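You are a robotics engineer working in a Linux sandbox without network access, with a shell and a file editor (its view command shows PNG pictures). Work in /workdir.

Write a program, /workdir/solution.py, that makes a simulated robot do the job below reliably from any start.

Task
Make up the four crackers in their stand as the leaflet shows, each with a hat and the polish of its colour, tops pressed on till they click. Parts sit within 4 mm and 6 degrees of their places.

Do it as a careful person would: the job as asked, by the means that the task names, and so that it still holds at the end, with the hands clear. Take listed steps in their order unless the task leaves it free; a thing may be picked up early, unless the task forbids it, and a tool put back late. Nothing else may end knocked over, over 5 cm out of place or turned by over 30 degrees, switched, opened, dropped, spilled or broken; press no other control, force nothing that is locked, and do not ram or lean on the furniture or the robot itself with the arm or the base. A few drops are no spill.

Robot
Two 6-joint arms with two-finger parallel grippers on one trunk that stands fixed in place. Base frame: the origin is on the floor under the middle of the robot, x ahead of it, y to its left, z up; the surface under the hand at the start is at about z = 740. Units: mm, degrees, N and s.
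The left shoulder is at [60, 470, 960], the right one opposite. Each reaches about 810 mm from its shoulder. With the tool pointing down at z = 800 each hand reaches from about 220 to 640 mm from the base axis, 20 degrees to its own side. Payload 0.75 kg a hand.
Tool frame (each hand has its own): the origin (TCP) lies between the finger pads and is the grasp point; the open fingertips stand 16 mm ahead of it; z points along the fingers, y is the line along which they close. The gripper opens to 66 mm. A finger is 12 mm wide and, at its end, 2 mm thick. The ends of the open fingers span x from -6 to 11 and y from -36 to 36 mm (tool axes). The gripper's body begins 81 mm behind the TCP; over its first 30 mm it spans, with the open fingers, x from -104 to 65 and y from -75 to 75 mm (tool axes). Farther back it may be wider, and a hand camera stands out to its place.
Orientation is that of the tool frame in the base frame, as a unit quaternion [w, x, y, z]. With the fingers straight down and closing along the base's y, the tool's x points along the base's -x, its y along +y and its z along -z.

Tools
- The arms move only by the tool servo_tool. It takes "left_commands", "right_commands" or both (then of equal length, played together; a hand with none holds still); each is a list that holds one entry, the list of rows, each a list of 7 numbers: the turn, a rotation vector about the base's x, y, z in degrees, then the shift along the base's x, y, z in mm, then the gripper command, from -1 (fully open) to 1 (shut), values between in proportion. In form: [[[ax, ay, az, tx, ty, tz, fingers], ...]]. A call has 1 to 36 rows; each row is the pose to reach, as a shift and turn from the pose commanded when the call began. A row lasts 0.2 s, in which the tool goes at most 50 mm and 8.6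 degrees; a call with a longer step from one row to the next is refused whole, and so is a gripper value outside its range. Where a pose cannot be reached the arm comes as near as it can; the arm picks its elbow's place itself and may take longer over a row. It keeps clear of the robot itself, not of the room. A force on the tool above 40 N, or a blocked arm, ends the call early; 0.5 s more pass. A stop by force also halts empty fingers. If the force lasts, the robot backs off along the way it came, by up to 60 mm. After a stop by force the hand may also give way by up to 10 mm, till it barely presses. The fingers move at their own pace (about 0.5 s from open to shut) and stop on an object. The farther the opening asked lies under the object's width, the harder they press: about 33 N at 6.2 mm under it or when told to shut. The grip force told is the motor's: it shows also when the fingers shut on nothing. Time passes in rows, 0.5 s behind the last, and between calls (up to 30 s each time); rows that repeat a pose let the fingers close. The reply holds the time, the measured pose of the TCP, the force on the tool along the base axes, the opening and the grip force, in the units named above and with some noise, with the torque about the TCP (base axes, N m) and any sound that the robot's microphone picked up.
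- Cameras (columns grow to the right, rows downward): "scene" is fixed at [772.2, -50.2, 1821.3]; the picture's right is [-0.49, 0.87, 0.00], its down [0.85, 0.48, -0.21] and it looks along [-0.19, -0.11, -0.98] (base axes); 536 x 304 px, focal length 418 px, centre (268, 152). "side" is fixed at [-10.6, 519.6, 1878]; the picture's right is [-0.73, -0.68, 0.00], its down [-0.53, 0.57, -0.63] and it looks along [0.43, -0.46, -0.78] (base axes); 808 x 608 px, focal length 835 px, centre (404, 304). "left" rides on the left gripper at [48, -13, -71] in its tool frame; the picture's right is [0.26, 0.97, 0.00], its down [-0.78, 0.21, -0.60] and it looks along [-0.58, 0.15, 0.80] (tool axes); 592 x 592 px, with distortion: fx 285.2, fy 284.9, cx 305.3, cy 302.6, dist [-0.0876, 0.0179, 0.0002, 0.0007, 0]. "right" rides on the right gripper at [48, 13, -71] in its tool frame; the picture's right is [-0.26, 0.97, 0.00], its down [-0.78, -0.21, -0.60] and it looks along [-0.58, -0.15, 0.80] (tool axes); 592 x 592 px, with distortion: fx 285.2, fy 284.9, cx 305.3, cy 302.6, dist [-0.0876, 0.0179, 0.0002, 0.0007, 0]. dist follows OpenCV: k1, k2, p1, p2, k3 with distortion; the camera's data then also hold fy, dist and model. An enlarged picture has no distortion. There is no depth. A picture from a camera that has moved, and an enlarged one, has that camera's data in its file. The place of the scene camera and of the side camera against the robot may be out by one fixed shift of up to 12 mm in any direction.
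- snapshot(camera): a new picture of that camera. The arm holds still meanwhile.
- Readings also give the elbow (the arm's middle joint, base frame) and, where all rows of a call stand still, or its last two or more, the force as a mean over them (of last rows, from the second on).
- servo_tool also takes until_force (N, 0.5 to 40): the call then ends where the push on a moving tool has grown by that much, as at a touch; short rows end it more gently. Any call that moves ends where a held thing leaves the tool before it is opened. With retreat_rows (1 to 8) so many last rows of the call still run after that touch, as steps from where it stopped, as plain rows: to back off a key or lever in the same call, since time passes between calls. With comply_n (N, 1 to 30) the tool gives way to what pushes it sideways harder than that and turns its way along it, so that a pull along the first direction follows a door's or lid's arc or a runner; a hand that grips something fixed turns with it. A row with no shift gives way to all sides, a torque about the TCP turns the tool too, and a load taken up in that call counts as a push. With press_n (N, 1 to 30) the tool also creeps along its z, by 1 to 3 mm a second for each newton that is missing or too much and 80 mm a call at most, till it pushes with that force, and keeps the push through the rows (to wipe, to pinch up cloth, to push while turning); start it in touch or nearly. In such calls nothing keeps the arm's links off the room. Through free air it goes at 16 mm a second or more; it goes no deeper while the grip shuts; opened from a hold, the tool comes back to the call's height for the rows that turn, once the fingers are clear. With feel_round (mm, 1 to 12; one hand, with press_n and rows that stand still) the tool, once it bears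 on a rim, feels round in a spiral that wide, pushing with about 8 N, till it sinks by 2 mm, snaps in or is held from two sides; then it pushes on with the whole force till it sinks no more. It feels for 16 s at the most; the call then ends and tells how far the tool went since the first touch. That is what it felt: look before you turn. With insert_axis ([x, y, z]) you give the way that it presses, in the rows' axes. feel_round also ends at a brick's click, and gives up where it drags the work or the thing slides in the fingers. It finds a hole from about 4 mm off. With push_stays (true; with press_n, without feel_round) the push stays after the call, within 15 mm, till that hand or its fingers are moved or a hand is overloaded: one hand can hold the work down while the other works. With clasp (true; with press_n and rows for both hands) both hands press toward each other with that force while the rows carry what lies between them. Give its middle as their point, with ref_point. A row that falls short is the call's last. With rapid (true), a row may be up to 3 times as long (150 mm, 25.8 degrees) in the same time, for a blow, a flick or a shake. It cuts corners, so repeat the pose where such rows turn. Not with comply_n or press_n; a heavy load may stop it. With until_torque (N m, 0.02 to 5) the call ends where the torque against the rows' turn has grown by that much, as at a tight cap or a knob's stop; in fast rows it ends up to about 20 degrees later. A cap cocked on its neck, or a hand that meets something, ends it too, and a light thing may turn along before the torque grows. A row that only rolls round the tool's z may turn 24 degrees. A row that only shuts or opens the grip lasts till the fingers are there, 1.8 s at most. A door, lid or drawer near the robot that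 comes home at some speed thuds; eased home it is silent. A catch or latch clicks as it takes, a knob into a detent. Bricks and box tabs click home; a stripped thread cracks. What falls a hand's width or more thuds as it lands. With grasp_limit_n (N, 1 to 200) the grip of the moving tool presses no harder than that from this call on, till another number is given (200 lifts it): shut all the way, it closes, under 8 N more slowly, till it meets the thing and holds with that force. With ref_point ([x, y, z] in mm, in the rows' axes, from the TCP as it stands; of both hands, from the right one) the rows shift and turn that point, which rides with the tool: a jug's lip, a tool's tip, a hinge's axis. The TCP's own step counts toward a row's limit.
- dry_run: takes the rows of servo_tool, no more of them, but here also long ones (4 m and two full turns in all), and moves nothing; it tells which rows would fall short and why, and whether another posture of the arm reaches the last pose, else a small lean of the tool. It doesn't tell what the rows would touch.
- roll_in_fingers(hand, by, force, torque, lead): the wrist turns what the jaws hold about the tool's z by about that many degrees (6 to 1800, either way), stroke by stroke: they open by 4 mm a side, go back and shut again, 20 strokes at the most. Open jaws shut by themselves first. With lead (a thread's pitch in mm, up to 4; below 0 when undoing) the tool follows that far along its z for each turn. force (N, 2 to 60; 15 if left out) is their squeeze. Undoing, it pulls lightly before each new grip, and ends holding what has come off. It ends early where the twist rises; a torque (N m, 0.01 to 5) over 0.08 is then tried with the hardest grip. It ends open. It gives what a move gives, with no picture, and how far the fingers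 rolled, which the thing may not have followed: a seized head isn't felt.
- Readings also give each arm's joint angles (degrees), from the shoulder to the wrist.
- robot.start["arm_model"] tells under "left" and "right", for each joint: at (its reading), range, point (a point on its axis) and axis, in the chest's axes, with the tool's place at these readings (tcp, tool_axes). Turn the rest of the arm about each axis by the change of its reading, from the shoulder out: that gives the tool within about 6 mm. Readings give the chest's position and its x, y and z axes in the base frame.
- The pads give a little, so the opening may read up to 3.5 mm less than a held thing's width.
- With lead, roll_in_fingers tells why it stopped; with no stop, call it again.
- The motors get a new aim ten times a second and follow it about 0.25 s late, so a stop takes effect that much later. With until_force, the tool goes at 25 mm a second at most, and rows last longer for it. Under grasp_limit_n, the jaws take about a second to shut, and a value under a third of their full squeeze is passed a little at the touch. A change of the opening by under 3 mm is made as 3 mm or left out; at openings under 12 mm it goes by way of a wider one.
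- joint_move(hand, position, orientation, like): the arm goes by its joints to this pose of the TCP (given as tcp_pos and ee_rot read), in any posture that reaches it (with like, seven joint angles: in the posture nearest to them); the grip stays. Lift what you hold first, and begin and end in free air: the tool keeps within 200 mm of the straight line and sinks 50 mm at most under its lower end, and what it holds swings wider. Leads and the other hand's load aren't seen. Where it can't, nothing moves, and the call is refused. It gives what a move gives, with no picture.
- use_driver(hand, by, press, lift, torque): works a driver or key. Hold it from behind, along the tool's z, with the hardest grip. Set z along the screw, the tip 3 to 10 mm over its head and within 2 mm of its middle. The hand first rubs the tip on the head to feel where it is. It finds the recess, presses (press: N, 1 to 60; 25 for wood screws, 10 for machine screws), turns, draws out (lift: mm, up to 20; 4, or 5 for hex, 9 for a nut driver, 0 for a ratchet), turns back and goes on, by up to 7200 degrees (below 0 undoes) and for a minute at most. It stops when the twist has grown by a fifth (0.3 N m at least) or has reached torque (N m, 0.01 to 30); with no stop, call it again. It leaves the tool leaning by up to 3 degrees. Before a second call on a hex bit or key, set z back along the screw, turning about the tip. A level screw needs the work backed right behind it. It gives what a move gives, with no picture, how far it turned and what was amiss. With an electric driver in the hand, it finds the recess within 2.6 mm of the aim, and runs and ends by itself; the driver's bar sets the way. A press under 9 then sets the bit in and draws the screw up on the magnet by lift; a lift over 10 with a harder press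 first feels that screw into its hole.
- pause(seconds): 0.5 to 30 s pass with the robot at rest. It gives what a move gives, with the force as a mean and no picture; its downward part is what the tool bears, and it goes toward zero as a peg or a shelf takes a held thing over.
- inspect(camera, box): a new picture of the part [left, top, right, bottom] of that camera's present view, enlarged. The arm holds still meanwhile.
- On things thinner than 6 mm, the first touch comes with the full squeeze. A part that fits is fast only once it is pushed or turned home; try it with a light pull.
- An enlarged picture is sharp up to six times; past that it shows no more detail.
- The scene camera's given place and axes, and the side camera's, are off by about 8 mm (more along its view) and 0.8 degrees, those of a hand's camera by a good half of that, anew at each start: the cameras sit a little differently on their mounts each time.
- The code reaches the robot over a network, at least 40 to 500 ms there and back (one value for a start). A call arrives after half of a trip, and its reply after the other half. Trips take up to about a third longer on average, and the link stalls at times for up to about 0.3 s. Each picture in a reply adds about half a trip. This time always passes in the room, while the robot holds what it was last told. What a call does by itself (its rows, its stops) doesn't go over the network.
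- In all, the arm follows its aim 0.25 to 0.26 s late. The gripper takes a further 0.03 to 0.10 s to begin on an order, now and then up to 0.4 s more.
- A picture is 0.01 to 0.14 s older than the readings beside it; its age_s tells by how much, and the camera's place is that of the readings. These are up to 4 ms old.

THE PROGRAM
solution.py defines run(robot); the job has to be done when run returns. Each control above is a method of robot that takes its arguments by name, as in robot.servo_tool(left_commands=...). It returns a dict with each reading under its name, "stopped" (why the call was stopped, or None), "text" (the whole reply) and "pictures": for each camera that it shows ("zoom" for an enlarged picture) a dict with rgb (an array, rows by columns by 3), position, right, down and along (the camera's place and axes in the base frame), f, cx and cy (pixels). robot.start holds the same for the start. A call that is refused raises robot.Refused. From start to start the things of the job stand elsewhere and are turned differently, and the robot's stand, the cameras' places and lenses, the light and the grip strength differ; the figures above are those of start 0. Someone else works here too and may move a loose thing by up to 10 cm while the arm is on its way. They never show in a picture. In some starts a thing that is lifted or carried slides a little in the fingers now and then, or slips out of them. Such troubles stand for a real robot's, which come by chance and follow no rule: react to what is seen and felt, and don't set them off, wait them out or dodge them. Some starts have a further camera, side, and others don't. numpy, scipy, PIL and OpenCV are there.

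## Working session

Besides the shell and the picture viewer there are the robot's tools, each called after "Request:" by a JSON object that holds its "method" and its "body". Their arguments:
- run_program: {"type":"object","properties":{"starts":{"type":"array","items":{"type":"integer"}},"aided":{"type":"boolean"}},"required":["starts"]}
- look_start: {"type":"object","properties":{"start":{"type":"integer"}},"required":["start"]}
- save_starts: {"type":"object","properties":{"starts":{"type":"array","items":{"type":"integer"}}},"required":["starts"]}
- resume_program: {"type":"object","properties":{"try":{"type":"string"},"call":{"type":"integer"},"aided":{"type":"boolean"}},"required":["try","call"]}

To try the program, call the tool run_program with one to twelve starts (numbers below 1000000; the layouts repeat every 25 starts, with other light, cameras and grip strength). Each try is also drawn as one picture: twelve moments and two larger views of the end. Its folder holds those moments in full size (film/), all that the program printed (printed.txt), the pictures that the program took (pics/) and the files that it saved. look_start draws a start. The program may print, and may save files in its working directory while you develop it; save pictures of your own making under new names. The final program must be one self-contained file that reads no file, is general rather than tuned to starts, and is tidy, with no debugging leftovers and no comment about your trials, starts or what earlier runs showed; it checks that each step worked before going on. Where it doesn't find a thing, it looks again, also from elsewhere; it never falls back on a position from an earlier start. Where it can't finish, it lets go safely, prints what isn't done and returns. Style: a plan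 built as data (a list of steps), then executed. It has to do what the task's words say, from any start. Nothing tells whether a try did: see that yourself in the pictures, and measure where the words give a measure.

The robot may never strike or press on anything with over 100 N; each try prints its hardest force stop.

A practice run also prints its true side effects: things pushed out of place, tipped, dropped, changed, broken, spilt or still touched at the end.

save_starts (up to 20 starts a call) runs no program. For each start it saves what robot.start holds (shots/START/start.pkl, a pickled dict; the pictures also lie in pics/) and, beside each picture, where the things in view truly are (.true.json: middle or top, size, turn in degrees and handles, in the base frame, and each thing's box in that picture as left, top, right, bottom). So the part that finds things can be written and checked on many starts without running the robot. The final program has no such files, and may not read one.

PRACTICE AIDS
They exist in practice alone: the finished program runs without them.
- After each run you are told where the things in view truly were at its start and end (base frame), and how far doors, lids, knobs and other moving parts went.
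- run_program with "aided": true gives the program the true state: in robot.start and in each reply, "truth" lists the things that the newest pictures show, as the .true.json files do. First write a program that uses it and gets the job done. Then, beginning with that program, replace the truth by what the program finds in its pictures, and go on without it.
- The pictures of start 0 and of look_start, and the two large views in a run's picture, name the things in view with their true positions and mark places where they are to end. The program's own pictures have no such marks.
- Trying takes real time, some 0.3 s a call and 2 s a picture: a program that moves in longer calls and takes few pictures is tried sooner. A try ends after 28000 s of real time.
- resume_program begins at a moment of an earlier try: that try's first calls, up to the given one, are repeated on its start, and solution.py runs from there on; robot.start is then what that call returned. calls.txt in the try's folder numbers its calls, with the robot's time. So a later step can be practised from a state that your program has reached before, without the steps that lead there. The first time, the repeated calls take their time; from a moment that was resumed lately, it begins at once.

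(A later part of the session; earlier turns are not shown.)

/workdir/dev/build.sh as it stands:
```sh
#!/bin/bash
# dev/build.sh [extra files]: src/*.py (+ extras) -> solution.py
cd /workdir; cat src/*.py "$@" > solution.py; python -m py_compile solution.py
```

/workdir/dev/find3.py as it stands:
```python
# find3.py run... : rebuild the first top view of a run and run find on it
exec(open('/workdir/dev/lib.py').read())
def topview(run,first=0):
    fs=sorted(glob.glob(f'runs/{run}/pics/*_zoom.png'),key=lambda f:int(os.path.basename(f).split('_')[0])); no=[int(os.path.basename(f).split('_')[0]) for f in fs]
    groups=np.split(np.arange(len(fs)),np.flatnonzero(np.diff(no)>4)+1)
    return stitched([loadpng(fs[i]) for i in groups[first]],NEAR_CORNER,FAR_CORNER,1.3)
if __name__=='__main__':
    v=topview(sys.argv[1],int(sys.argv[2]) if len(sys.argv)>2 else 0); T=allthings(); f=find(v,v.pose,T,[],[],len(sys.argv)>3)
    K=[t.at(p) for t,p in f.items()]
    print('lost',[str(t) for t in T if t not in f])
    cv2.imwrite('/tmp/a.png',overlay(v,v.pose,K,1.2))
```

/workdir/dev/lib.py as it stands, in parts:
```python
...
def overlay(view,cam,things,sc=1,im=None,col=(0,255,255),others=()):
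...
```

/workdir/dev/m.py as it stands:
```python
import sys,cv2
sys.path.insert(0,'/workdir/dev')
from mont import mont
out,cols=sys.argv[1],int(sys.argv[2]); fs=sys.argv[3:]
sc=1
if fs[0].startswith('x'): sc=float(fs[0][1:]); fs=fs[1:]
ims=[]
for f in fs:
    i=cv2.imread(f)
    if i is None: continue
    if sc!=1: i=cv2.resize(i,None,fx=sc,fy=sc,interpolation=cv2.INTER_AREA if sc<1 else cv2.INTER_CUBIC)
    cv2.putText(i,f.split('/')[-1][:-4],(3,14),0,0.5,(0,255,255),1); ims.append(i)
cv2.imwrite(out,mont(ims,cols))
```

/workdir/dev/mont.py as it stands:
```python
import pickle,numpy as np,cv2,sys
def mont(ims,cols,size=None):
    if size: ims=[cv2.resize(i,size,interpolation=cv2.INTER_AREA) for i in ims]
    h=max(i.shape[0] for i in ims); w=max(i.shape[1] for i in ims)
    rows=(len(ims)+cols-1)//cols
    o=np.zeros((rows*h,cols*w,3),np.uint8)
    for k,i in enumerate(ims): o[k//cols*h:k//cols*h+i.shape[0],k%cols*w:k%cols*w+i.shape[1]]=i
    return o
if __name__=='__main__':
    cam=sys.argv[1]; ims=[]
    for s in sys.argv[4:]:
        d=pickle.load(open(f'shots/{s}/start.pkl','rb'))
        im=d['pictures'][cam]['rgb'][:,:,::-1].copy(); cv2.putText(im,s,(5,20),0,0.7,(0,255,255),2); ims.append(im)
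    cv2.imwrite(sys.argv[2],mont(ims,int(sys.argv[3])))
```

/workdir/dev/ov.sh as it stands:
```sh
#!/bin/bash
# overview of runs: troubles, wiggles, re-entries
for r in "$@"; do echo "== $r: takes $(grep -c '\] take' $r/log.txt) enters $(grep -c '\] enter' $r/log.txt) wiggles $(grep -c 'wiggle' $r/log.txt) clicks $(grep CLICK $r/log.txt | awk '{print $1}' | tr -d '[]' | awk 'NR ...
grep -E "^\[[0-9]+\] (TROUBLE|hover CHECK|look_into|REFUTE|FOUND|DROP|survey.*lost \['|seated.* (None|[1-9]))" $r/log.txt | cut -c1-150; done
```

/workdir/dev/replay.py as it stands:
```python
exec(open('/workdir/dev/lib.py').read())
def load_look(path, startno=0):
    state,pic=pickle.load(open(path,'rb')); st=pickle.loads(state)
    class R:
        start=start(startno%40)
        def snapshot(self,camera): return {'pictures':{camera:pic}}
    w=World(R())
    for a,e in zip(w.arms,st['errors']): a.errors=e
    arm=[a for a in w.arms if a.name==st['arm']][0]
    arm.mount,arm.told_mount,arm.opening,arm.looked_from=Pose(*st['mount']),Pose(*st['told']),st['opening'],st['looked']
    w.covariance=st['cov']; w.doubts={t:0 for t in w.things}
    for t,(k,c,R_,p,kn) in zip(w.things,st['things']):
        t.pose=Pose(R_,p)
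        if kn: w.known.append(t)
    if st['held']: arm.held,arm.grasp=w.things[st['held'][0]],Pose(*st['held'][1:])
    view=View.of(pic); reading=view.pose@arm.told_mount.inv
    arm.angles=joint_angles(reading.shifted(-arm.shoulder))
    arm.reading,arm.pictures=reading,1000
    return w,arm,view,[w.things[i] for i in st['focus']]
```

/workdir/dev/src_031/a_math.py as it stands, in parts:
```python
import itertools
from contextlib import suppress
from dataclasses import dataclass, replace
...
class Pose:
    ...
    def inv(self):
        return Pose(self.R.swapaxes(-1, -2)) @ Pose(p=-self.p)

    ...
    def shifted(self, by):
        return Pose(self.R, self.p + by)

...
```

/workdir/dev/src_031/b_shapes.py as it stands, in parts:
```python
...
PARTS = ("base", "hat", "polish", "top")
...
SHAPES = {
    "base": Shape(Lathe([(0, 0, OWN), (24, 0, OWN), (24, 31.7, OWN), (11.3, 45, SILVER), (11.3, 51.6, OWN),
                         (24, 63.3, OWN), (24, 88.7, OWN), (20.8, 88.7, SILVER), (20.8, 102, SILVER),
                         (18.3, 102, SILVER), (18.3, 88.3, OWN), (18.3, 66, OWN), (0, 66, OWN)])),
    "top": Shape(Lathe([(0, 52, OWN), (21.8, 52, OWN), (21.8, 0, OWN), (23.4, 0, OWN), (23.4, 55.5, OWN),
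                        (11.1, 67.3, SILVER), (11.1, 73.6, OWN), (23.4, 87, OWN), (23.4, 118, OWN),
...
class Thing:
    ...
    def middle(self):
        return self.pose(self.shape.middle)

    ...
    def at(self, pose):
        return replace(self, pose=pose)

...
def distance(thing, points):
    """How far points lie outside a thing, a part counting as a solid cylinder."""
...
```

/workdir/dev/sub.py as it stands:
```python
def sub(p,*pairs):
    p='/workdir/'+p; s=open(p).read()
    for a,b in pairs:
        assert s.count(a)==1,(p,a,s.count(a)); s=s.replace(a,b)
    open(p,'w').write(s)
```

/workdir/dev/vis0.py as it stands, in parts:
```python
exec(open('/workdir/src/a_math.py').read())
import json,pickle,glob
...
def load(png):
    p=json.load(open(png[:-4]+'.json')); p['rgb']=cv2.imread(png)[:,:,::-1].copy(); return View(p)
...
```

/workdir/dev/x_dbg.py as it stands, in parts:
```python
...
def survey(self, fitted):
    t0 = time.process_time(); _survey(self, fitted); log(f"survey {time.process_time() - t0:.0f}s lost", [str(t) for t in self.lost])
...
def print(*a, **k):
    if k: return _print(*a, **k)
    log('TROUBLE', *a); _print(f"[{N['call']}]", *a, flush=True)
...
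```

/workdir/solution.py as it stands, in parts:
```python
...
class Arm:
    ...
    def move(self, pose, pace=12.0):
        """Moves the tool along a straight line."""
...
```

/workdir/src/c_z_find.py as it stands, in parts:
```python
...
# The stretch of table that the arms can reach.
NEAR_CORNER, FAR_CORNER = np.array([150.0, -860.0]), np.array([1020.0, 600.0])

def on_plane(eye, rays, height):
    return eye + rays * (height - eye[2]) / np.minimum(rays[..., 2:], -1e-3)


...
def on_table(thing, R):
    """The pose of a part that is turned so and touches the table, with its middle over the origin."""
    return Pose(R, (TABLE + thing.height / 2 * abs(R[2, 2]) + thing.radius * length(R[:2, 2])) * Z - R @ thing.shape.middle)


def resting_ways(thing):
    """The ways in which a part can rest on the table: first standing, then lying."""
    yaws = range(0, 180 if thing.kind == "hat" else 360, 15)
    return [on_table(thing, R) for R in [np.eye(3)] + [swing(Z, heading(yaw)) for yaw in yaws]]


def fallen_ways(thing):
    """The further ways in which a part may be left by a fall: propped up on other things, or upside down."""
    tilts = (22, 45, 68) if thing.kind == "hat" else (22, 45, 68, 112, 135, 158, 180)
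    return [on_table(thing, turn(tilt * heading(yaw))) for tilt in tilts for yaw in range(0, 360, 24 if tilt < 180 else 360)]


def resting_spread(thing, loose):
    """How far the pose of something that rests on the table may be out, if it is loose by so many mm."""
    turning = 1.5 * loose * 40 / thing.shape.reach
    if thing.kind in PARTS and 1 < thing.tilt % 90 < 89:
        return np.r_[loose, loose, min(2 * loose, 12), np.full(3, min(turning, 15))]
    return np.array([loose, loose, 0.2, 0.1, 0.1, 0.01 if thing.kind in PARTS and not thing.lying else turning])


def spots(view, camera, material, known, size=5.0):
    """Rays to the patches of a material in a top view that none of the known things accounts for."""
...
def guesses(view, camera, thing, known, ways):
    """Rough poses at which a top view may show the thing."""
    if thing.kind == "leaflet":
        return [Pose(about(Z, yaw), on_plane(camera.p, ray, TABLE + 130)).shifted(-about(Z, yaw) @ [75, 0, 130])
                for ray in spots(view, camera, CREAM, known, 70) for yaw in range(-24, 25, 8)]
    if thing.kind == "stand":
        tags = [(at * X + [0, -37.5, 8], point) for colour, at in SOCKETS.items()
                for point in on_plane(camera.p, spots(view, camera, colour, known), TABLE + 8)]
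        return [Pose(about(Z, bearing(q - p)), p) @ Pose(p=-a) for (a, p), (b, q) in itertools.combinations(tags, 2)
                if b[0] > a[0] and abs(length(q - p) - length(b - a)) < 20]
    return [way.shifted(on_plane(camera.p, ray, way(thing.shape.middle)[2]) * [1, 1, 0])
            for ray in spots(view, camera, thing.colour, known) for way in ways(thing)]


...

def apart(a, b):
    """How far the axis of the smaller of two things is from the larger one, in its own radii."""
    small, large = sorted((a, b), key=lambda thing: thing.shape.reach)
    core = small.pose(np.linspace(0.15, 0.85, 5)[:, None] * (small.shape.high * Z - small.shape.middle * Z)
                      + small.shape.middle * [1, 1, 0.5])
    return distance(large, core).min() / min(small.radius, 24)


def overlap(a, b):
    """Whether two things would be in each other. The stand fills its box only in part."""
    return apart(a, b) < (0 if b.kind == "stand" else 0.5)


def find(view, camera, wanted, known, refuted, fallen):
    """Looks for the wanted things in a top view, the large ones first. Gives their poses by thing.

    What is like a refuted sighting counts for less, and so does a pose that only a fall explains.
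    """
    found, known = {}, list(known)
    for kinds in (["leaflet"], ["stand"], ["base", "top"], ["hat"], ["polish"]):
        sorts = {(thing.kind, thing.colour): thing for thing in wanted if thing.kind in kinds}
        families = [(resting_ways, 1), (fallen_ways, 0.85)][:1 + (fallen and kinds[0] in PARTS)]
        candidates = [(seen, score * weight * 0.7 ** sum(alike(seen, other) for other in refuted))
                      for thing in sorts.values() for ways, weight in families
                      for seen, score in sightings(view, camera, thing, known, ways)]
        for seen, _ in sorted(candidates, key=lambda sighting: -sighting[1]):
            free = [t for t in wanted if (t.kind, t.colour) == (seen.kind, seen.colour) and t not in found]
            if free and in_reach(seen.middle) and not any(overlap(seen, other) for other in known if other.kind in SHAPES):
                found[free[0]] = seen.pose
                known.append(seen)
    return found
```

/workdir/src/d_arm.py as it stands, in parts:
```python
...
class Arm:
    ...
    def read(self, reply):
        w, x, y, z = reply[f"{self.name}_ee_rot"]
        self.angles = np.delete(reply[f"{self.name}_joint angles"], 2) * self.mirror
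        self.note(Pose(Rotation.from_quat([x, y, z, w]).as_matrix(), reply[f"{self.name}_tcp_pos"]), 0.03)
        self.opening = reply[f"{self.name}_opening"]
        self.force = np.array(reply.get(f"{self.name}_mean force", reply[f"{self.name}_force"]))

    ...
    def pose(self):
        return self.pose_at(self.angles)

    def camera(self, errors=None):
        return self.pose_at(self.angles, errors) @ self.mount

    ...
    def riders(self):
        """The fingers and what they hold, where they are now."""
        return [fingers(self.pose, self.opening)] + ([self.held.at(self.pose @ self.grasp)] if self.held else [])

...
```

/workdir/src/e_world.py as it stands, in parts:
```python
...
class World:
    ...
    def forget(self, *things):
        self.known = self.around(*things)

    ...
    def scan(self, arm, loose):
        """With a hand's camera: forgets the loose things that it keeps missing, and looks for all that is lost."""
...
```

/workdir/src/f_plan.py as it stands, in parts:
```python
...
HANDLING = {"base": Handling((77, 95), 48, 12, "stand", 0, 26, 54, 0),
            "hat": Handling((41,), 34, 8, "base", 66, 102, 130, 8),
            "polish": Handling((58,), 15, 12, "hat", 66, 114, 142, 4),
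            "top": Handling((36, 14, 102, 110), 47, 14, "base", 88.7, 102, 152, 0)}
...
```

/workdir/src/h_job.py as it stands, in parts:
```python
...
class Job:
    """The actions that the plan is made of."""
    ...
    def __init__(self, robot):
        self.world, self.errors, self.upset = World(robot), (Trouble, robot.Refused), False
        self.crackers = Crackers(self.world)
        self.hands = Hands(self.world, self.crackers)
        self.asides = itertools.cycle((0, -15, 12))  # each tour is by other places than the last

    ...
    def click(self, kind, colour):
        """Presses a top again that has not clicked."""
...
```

View /tmp/a.png

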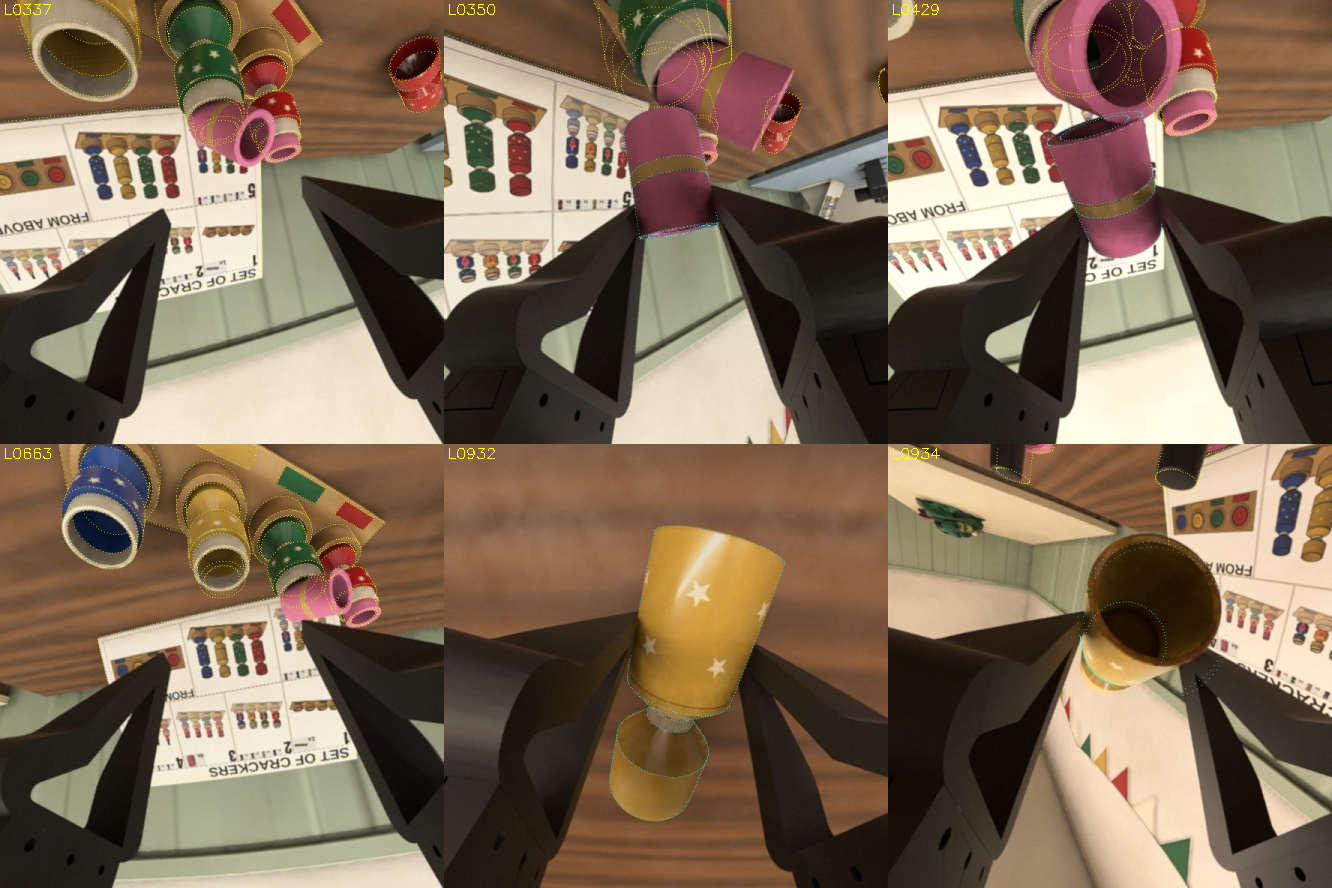

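```bash
cd /workdir && cp -r src dev/src_033 && PYTHONPATH=dev python - <<'E'
from sub import sub
sub('src/c_z_find.py',
('''np.array([1020.0, 600.0])''','''np.array([1020.0, 800.0])'''),
('''def resting_spread(thing, loose):''','''def perched_ways(thing):
    """The ways in which a fall may leave a part on the rim that it was to go into."""
    return [way.shifted((HANDLING[thing.kind].mouth - 2) * Z) for way in resting_ways(thing)[1:] + fallen_ways(thing)]


def apart(a, b):
    """How far the axis of the smaller of two things is outside the larger one, in its own radii."""
    small, large = sorted((a, b), key=lambda thing: thing.shape.reach)
    core = small.pose(np.linspace(0.15, 0.85, 5)[:, None] * (small.shape.high * Z - small.shape.middle * Z)
                      + small.shape.middle * [1, 1, 0.5])
    return distance(large, core).min() / min(small.radius, 24)


def borne(thing, known):
    """Whether a part is on the table or near enough to another thing to be on that."""
    return thing.pose.p[2] - on_table(thing, thing.pose.R).p[2] < 15 or any(apart(thing, other) < 2.5 for other in known)


def resting_spread(thing, loose):'''),
('''    return [way.shifted(on_plane(camera.p, ray, way(thing.shape.middle)[2]) * [1, 1, 0])
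            for ray in spots(view, camera, thing.colour, known) for way in ways(thing)]
''','''    poses = [way.shifted(on_plane(camera.p, ray, way(thing.shape.middle)[2]) * [1, 1, 0])
             for ray in spots(view, camera, thing.colour, known) for way in ways(thing)]
    return [pose for pose in poses if borne(thing.at(pose), [other for other in known if other.kind in ("stand", *PARTS)])]
'''),
('''def apart(a, b):
    """How far the axis of the smaller of two things is from the larger one, in its own radii."""
    small, large = sorted((a, b), key=lambda thing: thing.shape.reach)
    core = small.pose(np.linspace(0.15, 0.85, 5)[:, None] * (small.shape.high * Z - small.shape.middle * Z)
                      + small.shape.middle * [1, 1, 0.5])
    return distance(large, core).min() / min(small.radius, 24)


def overlap(a, b):
    """Whether two things would be in each other. The stand fills its box only in part."""
    return apart(a, b) < (0 if b.kind == "stand" else 0.5)


''',''),
('''[(resting_ways, 1), (fallen_ways, 0.85)][:1 + (fallen and kinds[0] in PARTS)]''',
 '''[(resting_ways, 1)] + [(fallen_ways, 0.85), (perched_ways, 0.85)] * (fallen and kinds[0] in PARTS)'''),
('''not any(overlap(seen, other) for other in known if other.kind in SHAPES)''','''all(apart(seen, other) > 0 for other in known if other.kind in SHAPES)'''))
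E
dev/build.sh; cat > dev/fall2.py <<'E'
# fall2.py run survey_index(-1: none) looks... : replay a survey and the following looks with the current code, from the first look's beliefs
__name__='x'
exec(open('/workdir/dev/find3.py').read()); exec(open('/workdir/dev/replay.py').read())
fit_mount=lambda v,m,o:m
run,k=sys.argv[1],int(sys.argv[2]); no=int(run.split('start')[1]); looks=sys.argv[4:]
w,arm,view,_=load_look(f'runs/{run}/L{int(looks[0]):04d}.pkl',no); w.stirred=True
w.forget(*[t for t in w.things if str(t) in sys.argv[3].split(',')]); W=w.lost; loose=[t for t in w.things if t in W or (t.kind in PARTS and distance(w.stand,t.pose.p*[1,1,0]+750*Z)>0)]
def show(tag): print(tag,'lost',[str(t) for t in w.lost],*[f"| {t} {t.middle.round()} tilt {t.tilt:.0f} d{w.doubts[t]}" for t in w.known if t in W],flush=True)
if k>=0:
    v=topview(run,k); w.scene.top_view=lambda: v; w.scene.told=v.pose
    w.scene.errors=pickle.load(open([f for f in sorted(glob.glob(f'runs/{run}/S*.pkl')) if int(f[-8:-4])<int(looks[0])][-1],'rb'))['scene']
    t0=time.time(); w.survey([t for t in w.known if t not in loose and t.kind in PARTS]); show(f'survey {time.time()-t0:.0f}s')
for l in looks:
    w2,a2,view,_=load_look(f'runs/{run}/L{int(l):04d}.pkl',no); a=[x for x in w.arms if x.name==a2.name][0]
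    for key in 'robot mount told_mount opening angles reading pictures'.split(): setattr(a,key,getattr(a2,key))
    t0=time.time(); w.scan(a,[t for t in w.known if t in loose]); show(f'{l} {time.time()-t0:.0f}s')
    cv2.imwrite(f'/tmp/f{l}.png',overlay(a.view,a.camera(),[t for t in w.known if a.camera().inv(t.middle)[2]>0],others=a.riders()))
E
R=runs/032_start154; grep -c "\] survey" $R/log.txt; grep "\] survey" $R/log.txt | head -14 | cut -c1-70; ls $R/L03[0-3]*.pkl $R/L09[6-9]*.pkl | xargs -n1 basename | tr '\n' ' '
```

```text
35
[11] survey 25s lost ['red polish']
[100] survey 14s lost []
[238] survey 2s lost []
[298] survey 1s lost ['the hat']
[366] survey 4s lost ['the hat']
[445] survey 1s lost []
[466] survey 1s lost ['the hat']
[541] survey 1s lost ['the hat']
[616] survey 3s lost ['green base']
[763] survey 3s lost []
[950] survey 3s lost []
[968] survey 4s lost ['gold top']
[1023] survey 7s lost ['gold top']
[1078] survey 5s lost ['gold top']
L0300.pkl L0302.pkl L0304.pkl L0306.pkl L0309.pkl L0311.pkl L0313.pkl L0315.pkl L0317.pkl L0320.pkl L0322.pkl L0324.pkl L0326.pkl L0329.pkl L0331.pkl L0333.pkl L0335.pkl L0337.pkl L0339.pkl L0970.pkl L0972.pkl L0974.pkl L0976.pkl L0979.pkl L0981.pkl L0983.pkl L0985.pkl L0987.pkl L0990.pkl L0992.pkl L0994.pkl L0996.pkl L0999.pkl 
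```

```bash
cd /workdir && (python dev/fall2.py 032_start154 3 "" 300 302 304 306 309 311 313 315 317 337 > /tmp/o1 2>&1 & python dev/fall2.py 032_start154 11 "" 970 972 974 976 979 981 > /tmp/o2 2>&1; wait; cat /tmp/o1 /tmp/o2); python dev/m.py /tmp/a.png 3 x0.75 /tmp/f304.png /tmp/f337.png /tmp/f976.png
```

```text
survey 0s lost ['the hat']
300 1s lost ['the hat']
302 1s lost ['the hat']
304 3s lost [] | the hat [615. -22. 867.] tilt 46 d1
306 0s lost [] | the hat [615. -22. 867.] tilt 46 d1
309 0s lost [] | the hat [615. -22. 867.] tilt 46 d1
311 0s lost [] | the hat [617. -24. 865.] tilt 46 d0
313 0s lost [] | the hat [618. -24. 864.] tilt 45 d0
315 0s lost [] | the hat [618. -24. 864.] tilt 45 d0
317 0s lost [] | the hat [618. -24. 865.] tilt 45 d0
337 0s lost [] | the hat [617. -25. 865.] tilt 45 d0
survey 6s lost ['gold top']
970 9s lost ['gold top']
972 13s lost ['gold top']
974 23s lost ['gold top']
976 9s lost [] | gold top [353. 550. 763.] tilt 90 d1
979 0s lost [] | gold top [353. 550. 763.] tilt 90 d1
981 0s lost [] | gold top [353. 550. 763.] tilt 90 d1
```

View /tmp/a.png

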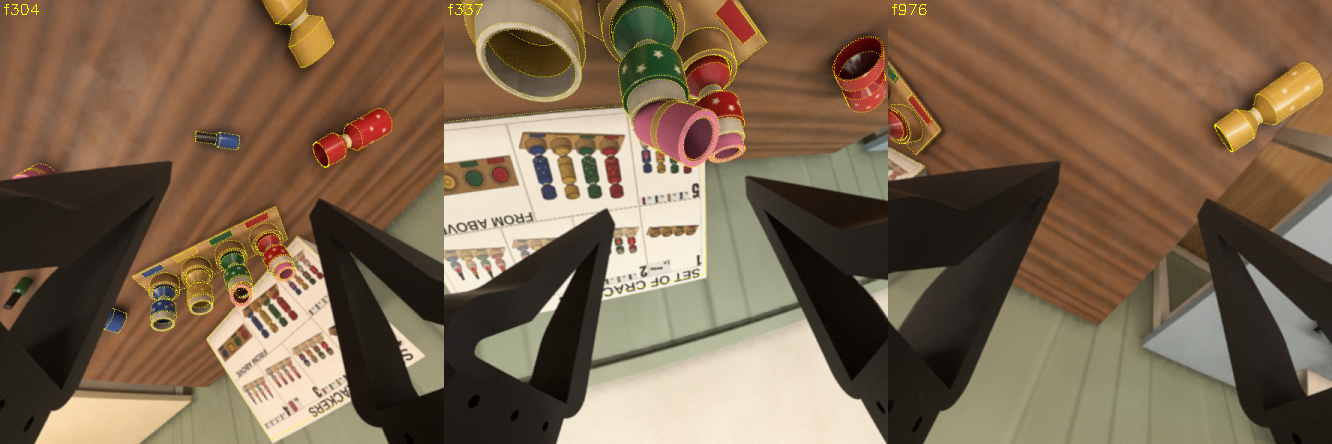

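```bash
cd /workdir && sed -i 's/np.array(\[1020.0, 800.0\])/np.array([1020.0, 680.0])/' src/c_z_find.py && dev/build.sh; cat dev/find4.py; ls runs | grep -E "^0(2[5-9]|3)" | tr '\n' ' '
```

```text
__name__='x'
exec(open('/workdir/dev/find3.py').read())
_s=sightings; ALL=[]
def sightings(view,camera,thing,known,ways):
    fits=list(_s(view,camera,thing,known,ways)); ALL.extend(fits); return fits
for run in sys.argv[1:]:
    ALL.clear(); L=layout(int(run.split('start')[1])); v=topview(run); T=allthings(); t0=time.time(); f=find(v,v.pose,T,[],[],False)
    K=[t.at(p) for t,p in f.items()]
    shift=np.median([min((k.middle-t.middle for t in L if (t.kind,t.colour)==(k.kind,k.colour)),key=length) for k in K],0)
    def right(k): return any((t.kind,t.colour)==(k.kind,k.colour) and length(k.middle-shift-t.middle)<(16 if k.kind!='leaflet' else 90) and angle_between(k.pose.axis,t.pose.axis)<15 for t in L)
    s=f"{run} {time.time()-t0:.0f}s lost {[str(t) for t in T if t not in f]} wrong {[str(k) for k in K if not right(k)]}"
    for kind in ('leaflet','stand',*PARTS):
        g=[sc for x,sc in ALL if x.kind==kind and any(x.pose is k.pose for k in K) and right(x)]; b=[(sc,any(overlap(x,k) for k in K if k.kind!=kind)) for x,sc in ALL if x.kind==kind and not right(x)]
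        s+=f" | {kind[:3]} {min(g or [0]):.1f} bad {max([x for x,o in b if not o] or [0]):.1f}/{max([x for x,o in b if o] or [0]):.1f}"
    print(s,flush=True)
025_start101 025_start107 025_start109 025_start117 026_start105 026_start108 026_start113 026_start119 026_start123 026_start142 027_start102 027_start104 027_start106 027_start110 028_start111 028_start112 028_start114 028_start115 028_start116 028_start118 029_start120 029_start121 029_start122 029_start124 029_start129 029_start132 030_start112 030_start118 031_start104 031_start133 031_start141 031_start146 032_start145 032_start152 032_start154 032_start166 033_start200 033_start204 
```

```bash
cd /workdir && python - <<'E'
s=open('dev/find4.py').read()
s=s[:s.index("    for kind in ('leaflet'")]+"    print(s,flush=True)\n"
open('dev/find5.py','w').write(s)
E
L=($(ls runs | grep -E "^0(2[5-9]|3)" | grep -v "^030")); n=${#L[@]}; (python dev/find5.py ${L[@]:0:18} > /tmp/o1 2>&1 & python dev/find5.py ${L[@]:18} > /tmp/o2 2>&1; wait; cat /tmp/o1 /tmp/o2 | cut -c1-150)
```

```text
025_start101 24s lost [] wrong []
025_start107 28s lost [] wrong []
025_start109 28s lost [] wrong []
025_start117 27s lost [] wrong []
026_start105 24s lost ['green polish'] wrong []
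026_start108 32s lost ['green base', 'green polish'] wrong []
026_start113 25s lost [] wrong []
026_start119 33s lost [] wrong []
026_start123 29s lost [] wrong []
026_start142 29s lost [] wrong []
027_start102 24s lost [] wrong []
027_start104 31s lost [] wrong []
027_start106 30s lost [] wrong []
027_start110 26s lost [] wrong []
028_start111 33s lost [] wrong []
028_start112 30s lost [] wrong []
028_start114 27s lost [] wrong []
028_start115 31s lost [] wrong []
028_start116 34s lost [] wrong []
028_start118 25s lost [] wrong []
029_start120 25s lost [] wrong []
029_start121 31s lost [] wrong []
029_start122 26s lost [] wrong []
029_start124 22s lost [] wrong []
029_start129 22s lost [] wrong []
029_start132 30s lost [] wrong []
031_start104 28s lost [] wrong []
031_start133 27s lost [] wrong []
031_start141 25s lost [] wrong []
031_start146 28s lost [] wrong []
032_start145 24s lost [] wrong []
032_start152 25s lost [] wrong []
032_start154 29s lost ['red polish'] wrong []
032_start166 31s lost [] wrong []
033_start200 31s lost [] wrong []
033_start204 29s lost [] wrong []
```

```bash
cd /workdir && ls runs/032_start154/S03*; cat > dev/x_resume.py <<'E'

RESUME = '/workdir/runs/032_start154/S0337.pkl'
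_init2 = Job.__init__
def init2(self, robot):
    _init2(self, robot); self.upset = True
Job.__init__ = init2
E
dev/build.sh dev/x_dbg.py dev/x_resume.py; sed -n '335,339p' runs/032_start154/calls.txt | cut -c1-120
```

```text
runs/032_start154/S0337.pkl
335 681.7 s snapshot
336 687.1 s servo_tool
337 687.3 s snapshot
338 695.6 s servo_tool
339 695.8 s snapshot
```

Request:
{"method": "resume_program", "body": {"try": "032_start154", "call": 337}}

```text
start 154: the program ran to its end; ended at 1460 s after 421 calls; force stops 0; side effects: none; picture: runs/034_start154/film.png
truly, at the start (base frame, mm): cracker stand middle [599.0, -62.0, 757.0], turned -122.0 degrees; red cracker base middle [461.0, -466.0, 791.0], turned 90.0 degrees; rolled paper hat middle [278.0, -32.0, 764.0], turned -140.0 degrees; red nail polish middle [318.0, -91.0, 773.0], turned -124.0 degrees; green cracker base middle [512.0, 232.0, 791.0], turned -78.0 degrees; rolled paper hat middle [342.0, -40.0, 764.0], turned 82.0 degrees; green nail polish middle [290.0, -277.0, 773.0], turned 84.0 degrees; gold cracker base middle [553.0, -273.0, 791.0], turned -177.0 degrees; rolled paper hat middle [429.0, -393.0, 764.0], turned -41.0 degrees; gold nail polish middle [375.0, -91.0, 773.0], turned 67.0 degrees; blue cracker base middle [385.0, 216.0, 791.0], turned -167.0 degrees; rolled paper hat middle [564.0, -355.0, 764.0], turned -106.0 degrees; blue nail polish middle [522.0, 164.0, 773.0], turned 124.0 degrees; red cracker top middle [619.0, 300.0, 764.0], turned -120.0 degrees; green cracker top middle [351.0, -167.0, 764.0], turned 157.0 degrees; gold cracker top middle [475.0, 329.0, 764.0], turned -14.0 degrees
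truly, at the end (base frame, mm): cracker stand middle [599.0, -62.0, 757.0], turned -122.0 degrees; red cracker base middle [669.0, 37.0, 799.0], turned 69.0 degrees; rolled paper hat middle [582.0, -101.0, 838.0], turned 116.0 degrees; red nail polish middle [667.0, 39.0, 847.0], turned -36.0 degrees; green cracker base middle [626.0, -32.0, 799.0], turned -16.0 degrees; rolled paper hat middle [668.0, 38.0, 838.0], turned 159.0 degrees; green nail polish middle [628.0, -32.0, 847.0], turned 15.0 degrees; gold cracker base middle [583.0, -100.0, 799.0], turned 123.0 degrees; rolled paper hat middle [540.0, -169.0, 838.0], turned -164.0 degrees; gold nail polish middle [581.0, -102.0, 847.0], turned 79.0 degrees; blue cracker base middle [541.0, -168.0, 799.0], turned 116.0 degrees; rolled paper hat middle [627.0, -32.0, 838.0], turned 176.0 degrees; blue nail polish middle [538.0, -168.0, 847.0], turned 105.0 degrees; red cracker top middle [669.0, 37.0, 895.0], turned -38.0 degrees; green cracker top middle [626.0, -32.0, 895.0], turned 179.0 degrees; gold cracker top middle [583.0, -100.0, 895.0], turned 141.0 degrees
[389] fit the hat of the green cracker: the right arm cannot go straight to where it should
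```

```bash
cd /workdir; dev/ov.sh runs/034_start154; grep -E "\] (take|enter|set_down|TROUBLE)" runs/034_start154/log.txt | head -12 | cut -c1-170; grep -B12 "^\[389\] TROUBLE" runs/034_start154/log.txt | cut -c1-190
```

```text
== runs/034_start154: takes 13 enters 15 wiggles 3 clicks 3 [758] END t=1705
[352] survey 1s lost ['the hat']
[358] FOUND hand 2s the hat [619.5 -31.8 864.6] tilt 56;
[389] TROUBLE fit the hat of the green cracker: the right arm cannot go straight to where it should
[369] take the hat [617.9 -30.8 863.4] right tilt 62 bite 41 cost 3.0 to [624.6 -30.4 821.6] t=641
[378] enter the hat green 0 t=659
[389] TROUBLE fit the hat of the green cracker: the right arm cannot go straight to where it should
[405] set_down [305.  75. 740.] [-0. -0.  1.] t=719
[431] take the hat [307.1  76.7 764. ] right tilt 48 bite 41 cost 0.3 to [624.7 -30.6 821.5] t=781
[440] enter the hat green 0 t=798
[452] take the hat [276.1 -32.8 764. ] right tilt 30 bite 41 cost 0.1 to [582.9 -97.9 821.5] t=824
[461] enter the hat gold 0 t=841
[473] take the hat [ 338.3 -379.8  764. ] right tilt 15 bite 41 cost 0.0 to [ 540.3 -167.1  821.3] t=873
[482] enter the hat blue 0 t=891
[494] take red polish [316.6 -90.8 773. ] left tilt 62 bite 58 cost 0.6 to [666.1  39.1 817.5] t=921
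[504] enter red polish red 0 t=942
[381]    move r by [ -1.7   2.3 -18.8] miss [-1.2 -0.2 -1.7] F [-1.6 -2.4  1.4] op 31.5
[382]    look r 0.2s jump [ 0.8  0.6 -0.3] h:57 grb:67 | grb moved [ 0.2 -1.6 -0.9] at [625.3 -31.6 747.6] ax [ 0.2 -0.2] | grasp d [-0.   0.  -0.  -0.  -0.2  0. ] end [624.5 -30.4 858.6]
[382]    off hat along -1.0 across 1.4 over mouth 9.0 tilt 0.2
[383]    step [-0.04  0.    0.   -0.88 -0.21  0.  ] by [ 1.9 -0.4  1.9] miss [-1.  -0.7 -0.7] dq miss [-0.01 -0.2   0.38  0.17 -0.06 -0.3 ] F [-1.9 -1.5  0.2]
[384]    step [-0.    0.    0.   -0.51 -0.37  0.  ] by [0.9 1.  1.3] miss [ 0.5 -0.9  0.1] dq miss [-0.03  0.04 -0.07 -0.09  0.18  0.01] F [-0.5 -1.5 -0.1]
[385]    step [ 0.    0.    0.    0.11 -0.18  0.  ] by [-0.2  0.8 -0.1] miss [0.  0.  0.1] dq miss [ 0.01  0.01 -0.01 -0.03 -0.02 -0.22] F [ 0.2  0.7 -0.2]
[386]    step [0.  1.5 0.  0.  0.  0. ] by [ -1.9  -2.1 -18.5] miss [-0.6 -0.2 -1.9] dq miss [ 0.02  0.13 -0.01  0.19  0.07 -0.12] F [-3.6 -4.4  0.8]
[387]    look r 0.4s jump [ 0.6  0.5 -0.1] h:47 | grasp d [-2.1 -0.3  1.5  0.3 -4.8 -0.5] end [627.2 -32.3 841.7]
[387]    off hat along 2.0 across -0.7 over mouth -8.0 tilt 5.3
[388]    move r by [  2.4  -1.3 -18.6] miss [ 0.6 -0.5 -0.6] F [-5.2 -5.7  0.9] op 31.5
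[389]    look r 1.1s jump [0.5 0.4 0.2] h:38 | grasp d [-24.5  -0.7 -19.6   1.5 -20.   -1.4] end [625.  -32.6 853.5]
[389]    off hat along -0.1 across -0.9 over mouth 3.7 tilt 20.2
[389] TROUBLE fit the hat of the green cracker: the right arm cannot go straight to where it should
```

```bash
cd /workdir && grep -E "heard|\] take .* top|TROUBLE" runs/034_start154/log.txt | cut -c1-140; cat runs/034_start154/printed.txt
```

```text
[389] TROUBLE fit the hat of the green cracker: the right arm cannot go straight to where it should
[601] take red top [666.2 275.7 763.6] left tilt 76 bite 36 cost 2.3 to [666.1  38.  836.1] t=1221
[628]    !! servo_tool None {'heard': 'snap'} ['heard: snap']
[631] take green top [ 350.7 -167.5  764. ] right tilt 62 bite 36 cost 5.2 to [624.8 -31.6 835.9] t=1305
[653]    !! servo_tool None {'heard': 'snap'} ['heard: snap']
[656] take gold top [470.4 330.  763.9] left tilt 76 bite 36 cost 3.1 to [583.  -98.2 836.2] t=1392
[719]    !! servo_tool None {'left hand out of reach, approached as far as the arm can': 'row 2 (row 2: joint 2 at its end (1 is at the shou
[721] take blue top [ 438.3 -303.3  763.9] right tilt 48 bite 36 cost 0.3 to [ 540.1 -167.6  835.6] t=1616
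[745]    !! servo_tool None {'heard': 'snap'} ['heard: snap']
[389] fit the hat of the green cracker: the right arm cannot go straight to where it should
```

```bash
cd /workdir && sed -n '/^\[656\] take/,/^\[721\] take/p' runs/034_start154/log.txt | grep -v "look\|route\|step" | cut -c1-200; grep "^\[719\]    !!" runs/034_start154/log.txt | cut -c150-700; sed -n '/^\[745\]/,$p' runs/034_start154/log.txt | head -24 | cut -c1-160
```

```text
[656] take gold top [470.4 330.  763.9] left tilt 76 bite 36 cost 3.1 to [583.  -98.2 836.2] t=1392
[660]    move l by [ -5.8   0.8 -27.8] miss [-1.5 -0.4 -1. ] F [ 1.2 -1.   1.5] op 61.6
[662]    move l by [ -5.7   1.  -26.5] miss [-0.5 -0.3 -0.5] F [ 1.5 -0.3  0.4] op 61.6
[664]    grip 0 14 -> 44.4 ff 12.2
[665]    move l by [ 0.  0. 35.] miss [-1.5  0.4 -2.4] F [-1.2  0.2 -3.1] op 44.4
[666] enter gold top gold 0 t=1414
[668]    off top along 1.8 across 5.0 over mouth 53.3 tilt 0.5
[669]    move l by [ -3.4  -3.6 -42.3] miss [ 0.1 -1.4  8. ] F [-0.4  0.7  1.5] op 45.8
[670]    off top along -1.9 across -2.2 over mouth 17.5 tilt 0.1
[675]    off top along 0.6 across 1.8 over mouth -0.4 tilt 4.3
[676]    wiggle moved [-0.8 -0.6 -0.2] F [-2.3  2.1  7.8]
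[677]    off top along 0.5 across 1.4 over mouth -0.4 tilt 4.6
[678]    move l by [ 0.  0. 50.] miss [0.5 1.1 4.8] F [ 2.  -3.9 -4. ] op 45.8
[679]    off top along 4.1 across 2.5 over mouth 56.0 tilt 4.2
[679] enter gold top gold 0 t=1463
[681]    off top along 1.5 across 0.8 over mouth 54.7 tilt 1.0
[682]    move l by [ -1.3  -0.8 -43.6] miss [ 0.4 -0.1  3. ] F [-2.4  2.4  3.7] op 45.8
[683]    off top along -2.1 across -1.3 over mouth 13.0 tilt 0.2
[687]    off top along 0.4 across 3.0 over mouth 0.4 tilt 5.9
[688]    wiggle moved [ 0.2 -0.1 -0.9] F [-2.8  2.4  7.5]
[689]    off top along 1.2 across 3.0 over mouth 1.2 tilt 6.4
[690]    move l by [ 0.  0. 50.] miss [ 1.4  1.5 -2.6] F [-0.2  0.6 -1. ] op 45.8
[691]    off top along 3.0 across 4.8 over mouth 49.4 tilt 6.5
[691] enter gold top gold 1.5 t=1505
[693]    off top along 0.5 across 1.4 over mouth 50.2 tilt 0.4
[694]    move l by [ -1.   -1.2 -39.1] miss [-0.9 -0.7  0.1] F [-3.4  4.2  1.7] op 45.8
[695]    off top along -0.3 across -2.8 over mouth 11.5 tilt 0.2
[699]    off top along 0.7 across 2.9 over mouth 1.9 tilt 5.6
[700]    wiggle moved [-0.1  0.3 -0.7] F [-2.9  1.9  7.4]
[701]    off top along -0.3 across 3.6 over mouth 1.5 tilt 5.3
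[702]    move l by [ 0.  0. 50.] miss [ 0.3  1.4 -3.2] F [ 3.7 -3.4 -3.1] op 45.8
[703]    off top along -0.4 across 4.8 over mouth 48.4 tilt 5.2
[703] enter gold top gold -1.5 t=1549
[705]    off top along 2.2 across 2.6 over mouth 49.8 tilt 0.5
[706]    move l by [ -2.9  -1.5 -38.7] miss [0.3 1.  1.2] F [-4.2  3.9  1.6] op 45.8
[707]    off top along 0.3 across -0.1 over mouth 12.4 tilt 0.1
[712]    off top along -2.9 across 2.5 over mouth -8.9 tilt 3.4
[713]    move l by [ 1.5 -0.7 -4.6] miss [2.9 2.2 2.5] F [-5.1  5.1  3.5] op 45.8
[714]    off top along 3.3 across 4.5 over mouth -11.1 tilt 1.0
[715]    bear [ 0.  0. -2.] sq 16.0 moved [-1.   0.4 -1.4 -0.2  0.6  0.1] F [-0.7 -0.7  3.8] open 45.8 
[716]    bear [ 0.3 -0.1 -4. ] sq 18.0 moved [-0.9  0.  -1.8 -0.3  0.9 -0.1] F [-4.7  1.8  8.1] open 45.8 
[717]    bear [ 0.6 -0.1 -6. ] sq 20.0 moved [-0.3  0.7 -1.8 -0.6  1.4  0.2] F [-0.  -3.7 11.8] open 45.8 
[718]    bear [ 0.7 -0.3 -8. ] sq 22.0 moved [-0.6  0.7 -2.1 -0.5  1.6  0.1] F [ 1.1 -4.8 12.7] open 45.8 
[719]    !! servo_tool None {'left hand out of reach, approached as far as the arm can': 'row 2 (row 2: joint 2 at its end (1 is at the shoulder); short by 5.0 mm and 0.0 degrees)', 'heard': 'snap'} [
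[720]    grip 62 200 -> 61.9 ff 1.3
[721]    move l by [-43.   27.   34.2] miss [-0.7  1.4  4.6] F [ 4.  -5.4 -2.6] op 61.6
[721] take blue top [ 438.3 -303.3  763.9] right tilt 48 bite 36 cost 0.3 to [ 540.1 -167.6  835.6] t=1616
ort by 5.0 mm and 0.0 degrees)', 'heard': 'snap'} ['heard: snap']
[745]    !! servo_tool None {'heard': 'snap'} ['heard: snap']
[745]    bear [ 0.5  0.  -6. ] sq 20.0 moved [-1.6 -2.  -1.6  1.1  1.1 -0.9] F [ 1.   1.1 14.7] open 45.5 CLICK
[746]    bear [0. 0. 0.] sq 14 moved [-0.1  0.4  0.4 -0.   0.   0.1] F [-1.1 -1.1  0.4] open 45.8 CLICK
[747]    grip 62 200 -> 61.9 ff 0.0
[748]    move r by [-38.8  13.8  36.1] miss [ 0.1  0.1 -3.7] F [ 3.8  4.5 -1.3] op 61.9
[748]    route r 0.2s [ 51.  19.  87. -57.  57.  99.] [-50. -45. 120.   0.  65.   0.]
[758] survey 1s lost []
[758] END t=1705
[758]    the leaflet [ 827.7 -139.1  868.4] ax [ 0.  -0.1]
[758]    the stand [598.7 -60.3 756.1] ax [-0.1 -0.1]
[758]    red base [667.9  37.8 798.4] ax [-0.1 -0.1]
[758]    the hat [667.8  37.8 837.4] ax [-0.1 -0.1]
[758]    red polish [667.8  37.8 846.4] ax [-0.1 -0.1]
[758]    red top [667.7  37.7 895.1] ax [-0.1 -0.1]
[758]    green base [625.8 -30.2 798.2] ax [-0.1 -0.1]
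[758]    the hat [625.7 -30.2 837.2] ax [-0.1 -0.1]
[758]    green polish [625.7 -30.2 846.2] ax [-0.1 -0.1]
[758]    green top [625.6 -30.3 894.9] ax [-0.1 -0.1]
[758]    gold base [583.6 -98.2 798. ] ax [-0.1 -0.1]
[758]    the hat [583.5 -98.2 837. ] ax [-0.1 -0.1]
[758]    gold polish [583.5 -98.2 846. ] ax [-0.1 -0.1]
[758]    gold top [583.4 -98.3 894.7] ax [-0.1 -0.1]
[758]    blue base [ 541.5 -166.2  797.9] ax [-0.1 -0.1]
[758]    the hat [ 541.4 -166.2  836.9] ax [-0.1 -0.1]
```

```bash
cd /workdir && PYTHONPATH=dev python - <<'E'
from sub import sub
sub('src/a_math.py',('''import itertools
from contextlib''','''"""Makes up four crackers in their stand: bases, hats, polishes, then tops pressed on till they click.

The things are found by fitting their shapes to the pictures. One Kalman filter holds their poses and the
errors of the arms and cameras, so that each look steers the next move. The plan is a list of steps; a step
that goes wrong is followed by a fresh look at the table and another try. Units: mm, degrees, N.
"""

import itertools
from contextlib'''))
sub('src/h_job.py',('''(Trouble, robot.Refused), False''','''(Trouble, robot.Refused, np.linalg.LinAlgError), False'''))
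E
dev/build.sh; cp solution.py dev/clean_035.py; grep -nE "open\(|pickle|truth\b|print\(|debug|trial|TODO" solution.py | cut -c1-170; echo; grep -nE "#|\"\"\"" solution.py | grep -iE "\bstarts?\b|\bruns?\b|earlier|tried|layout" | cut -c1-190; wc -l solution.py
```

```text
793:    """One arm: what it reads, what it is told, and how far both lie from the truth."""
1765:                print(f"{step}: {trouble}")
1898:        print(f"Not done: {lack}.")

909:        """Moves the joints along a path, taking up their play wherever they start or turn back."""
1006:        self.doubts = {}  # how many looks in a row have missed each thing; a new belief starts with one
1833:        """Puts a part in its place, and before it any earlier one of its cracker that has come out."""
1898 solution.py
```

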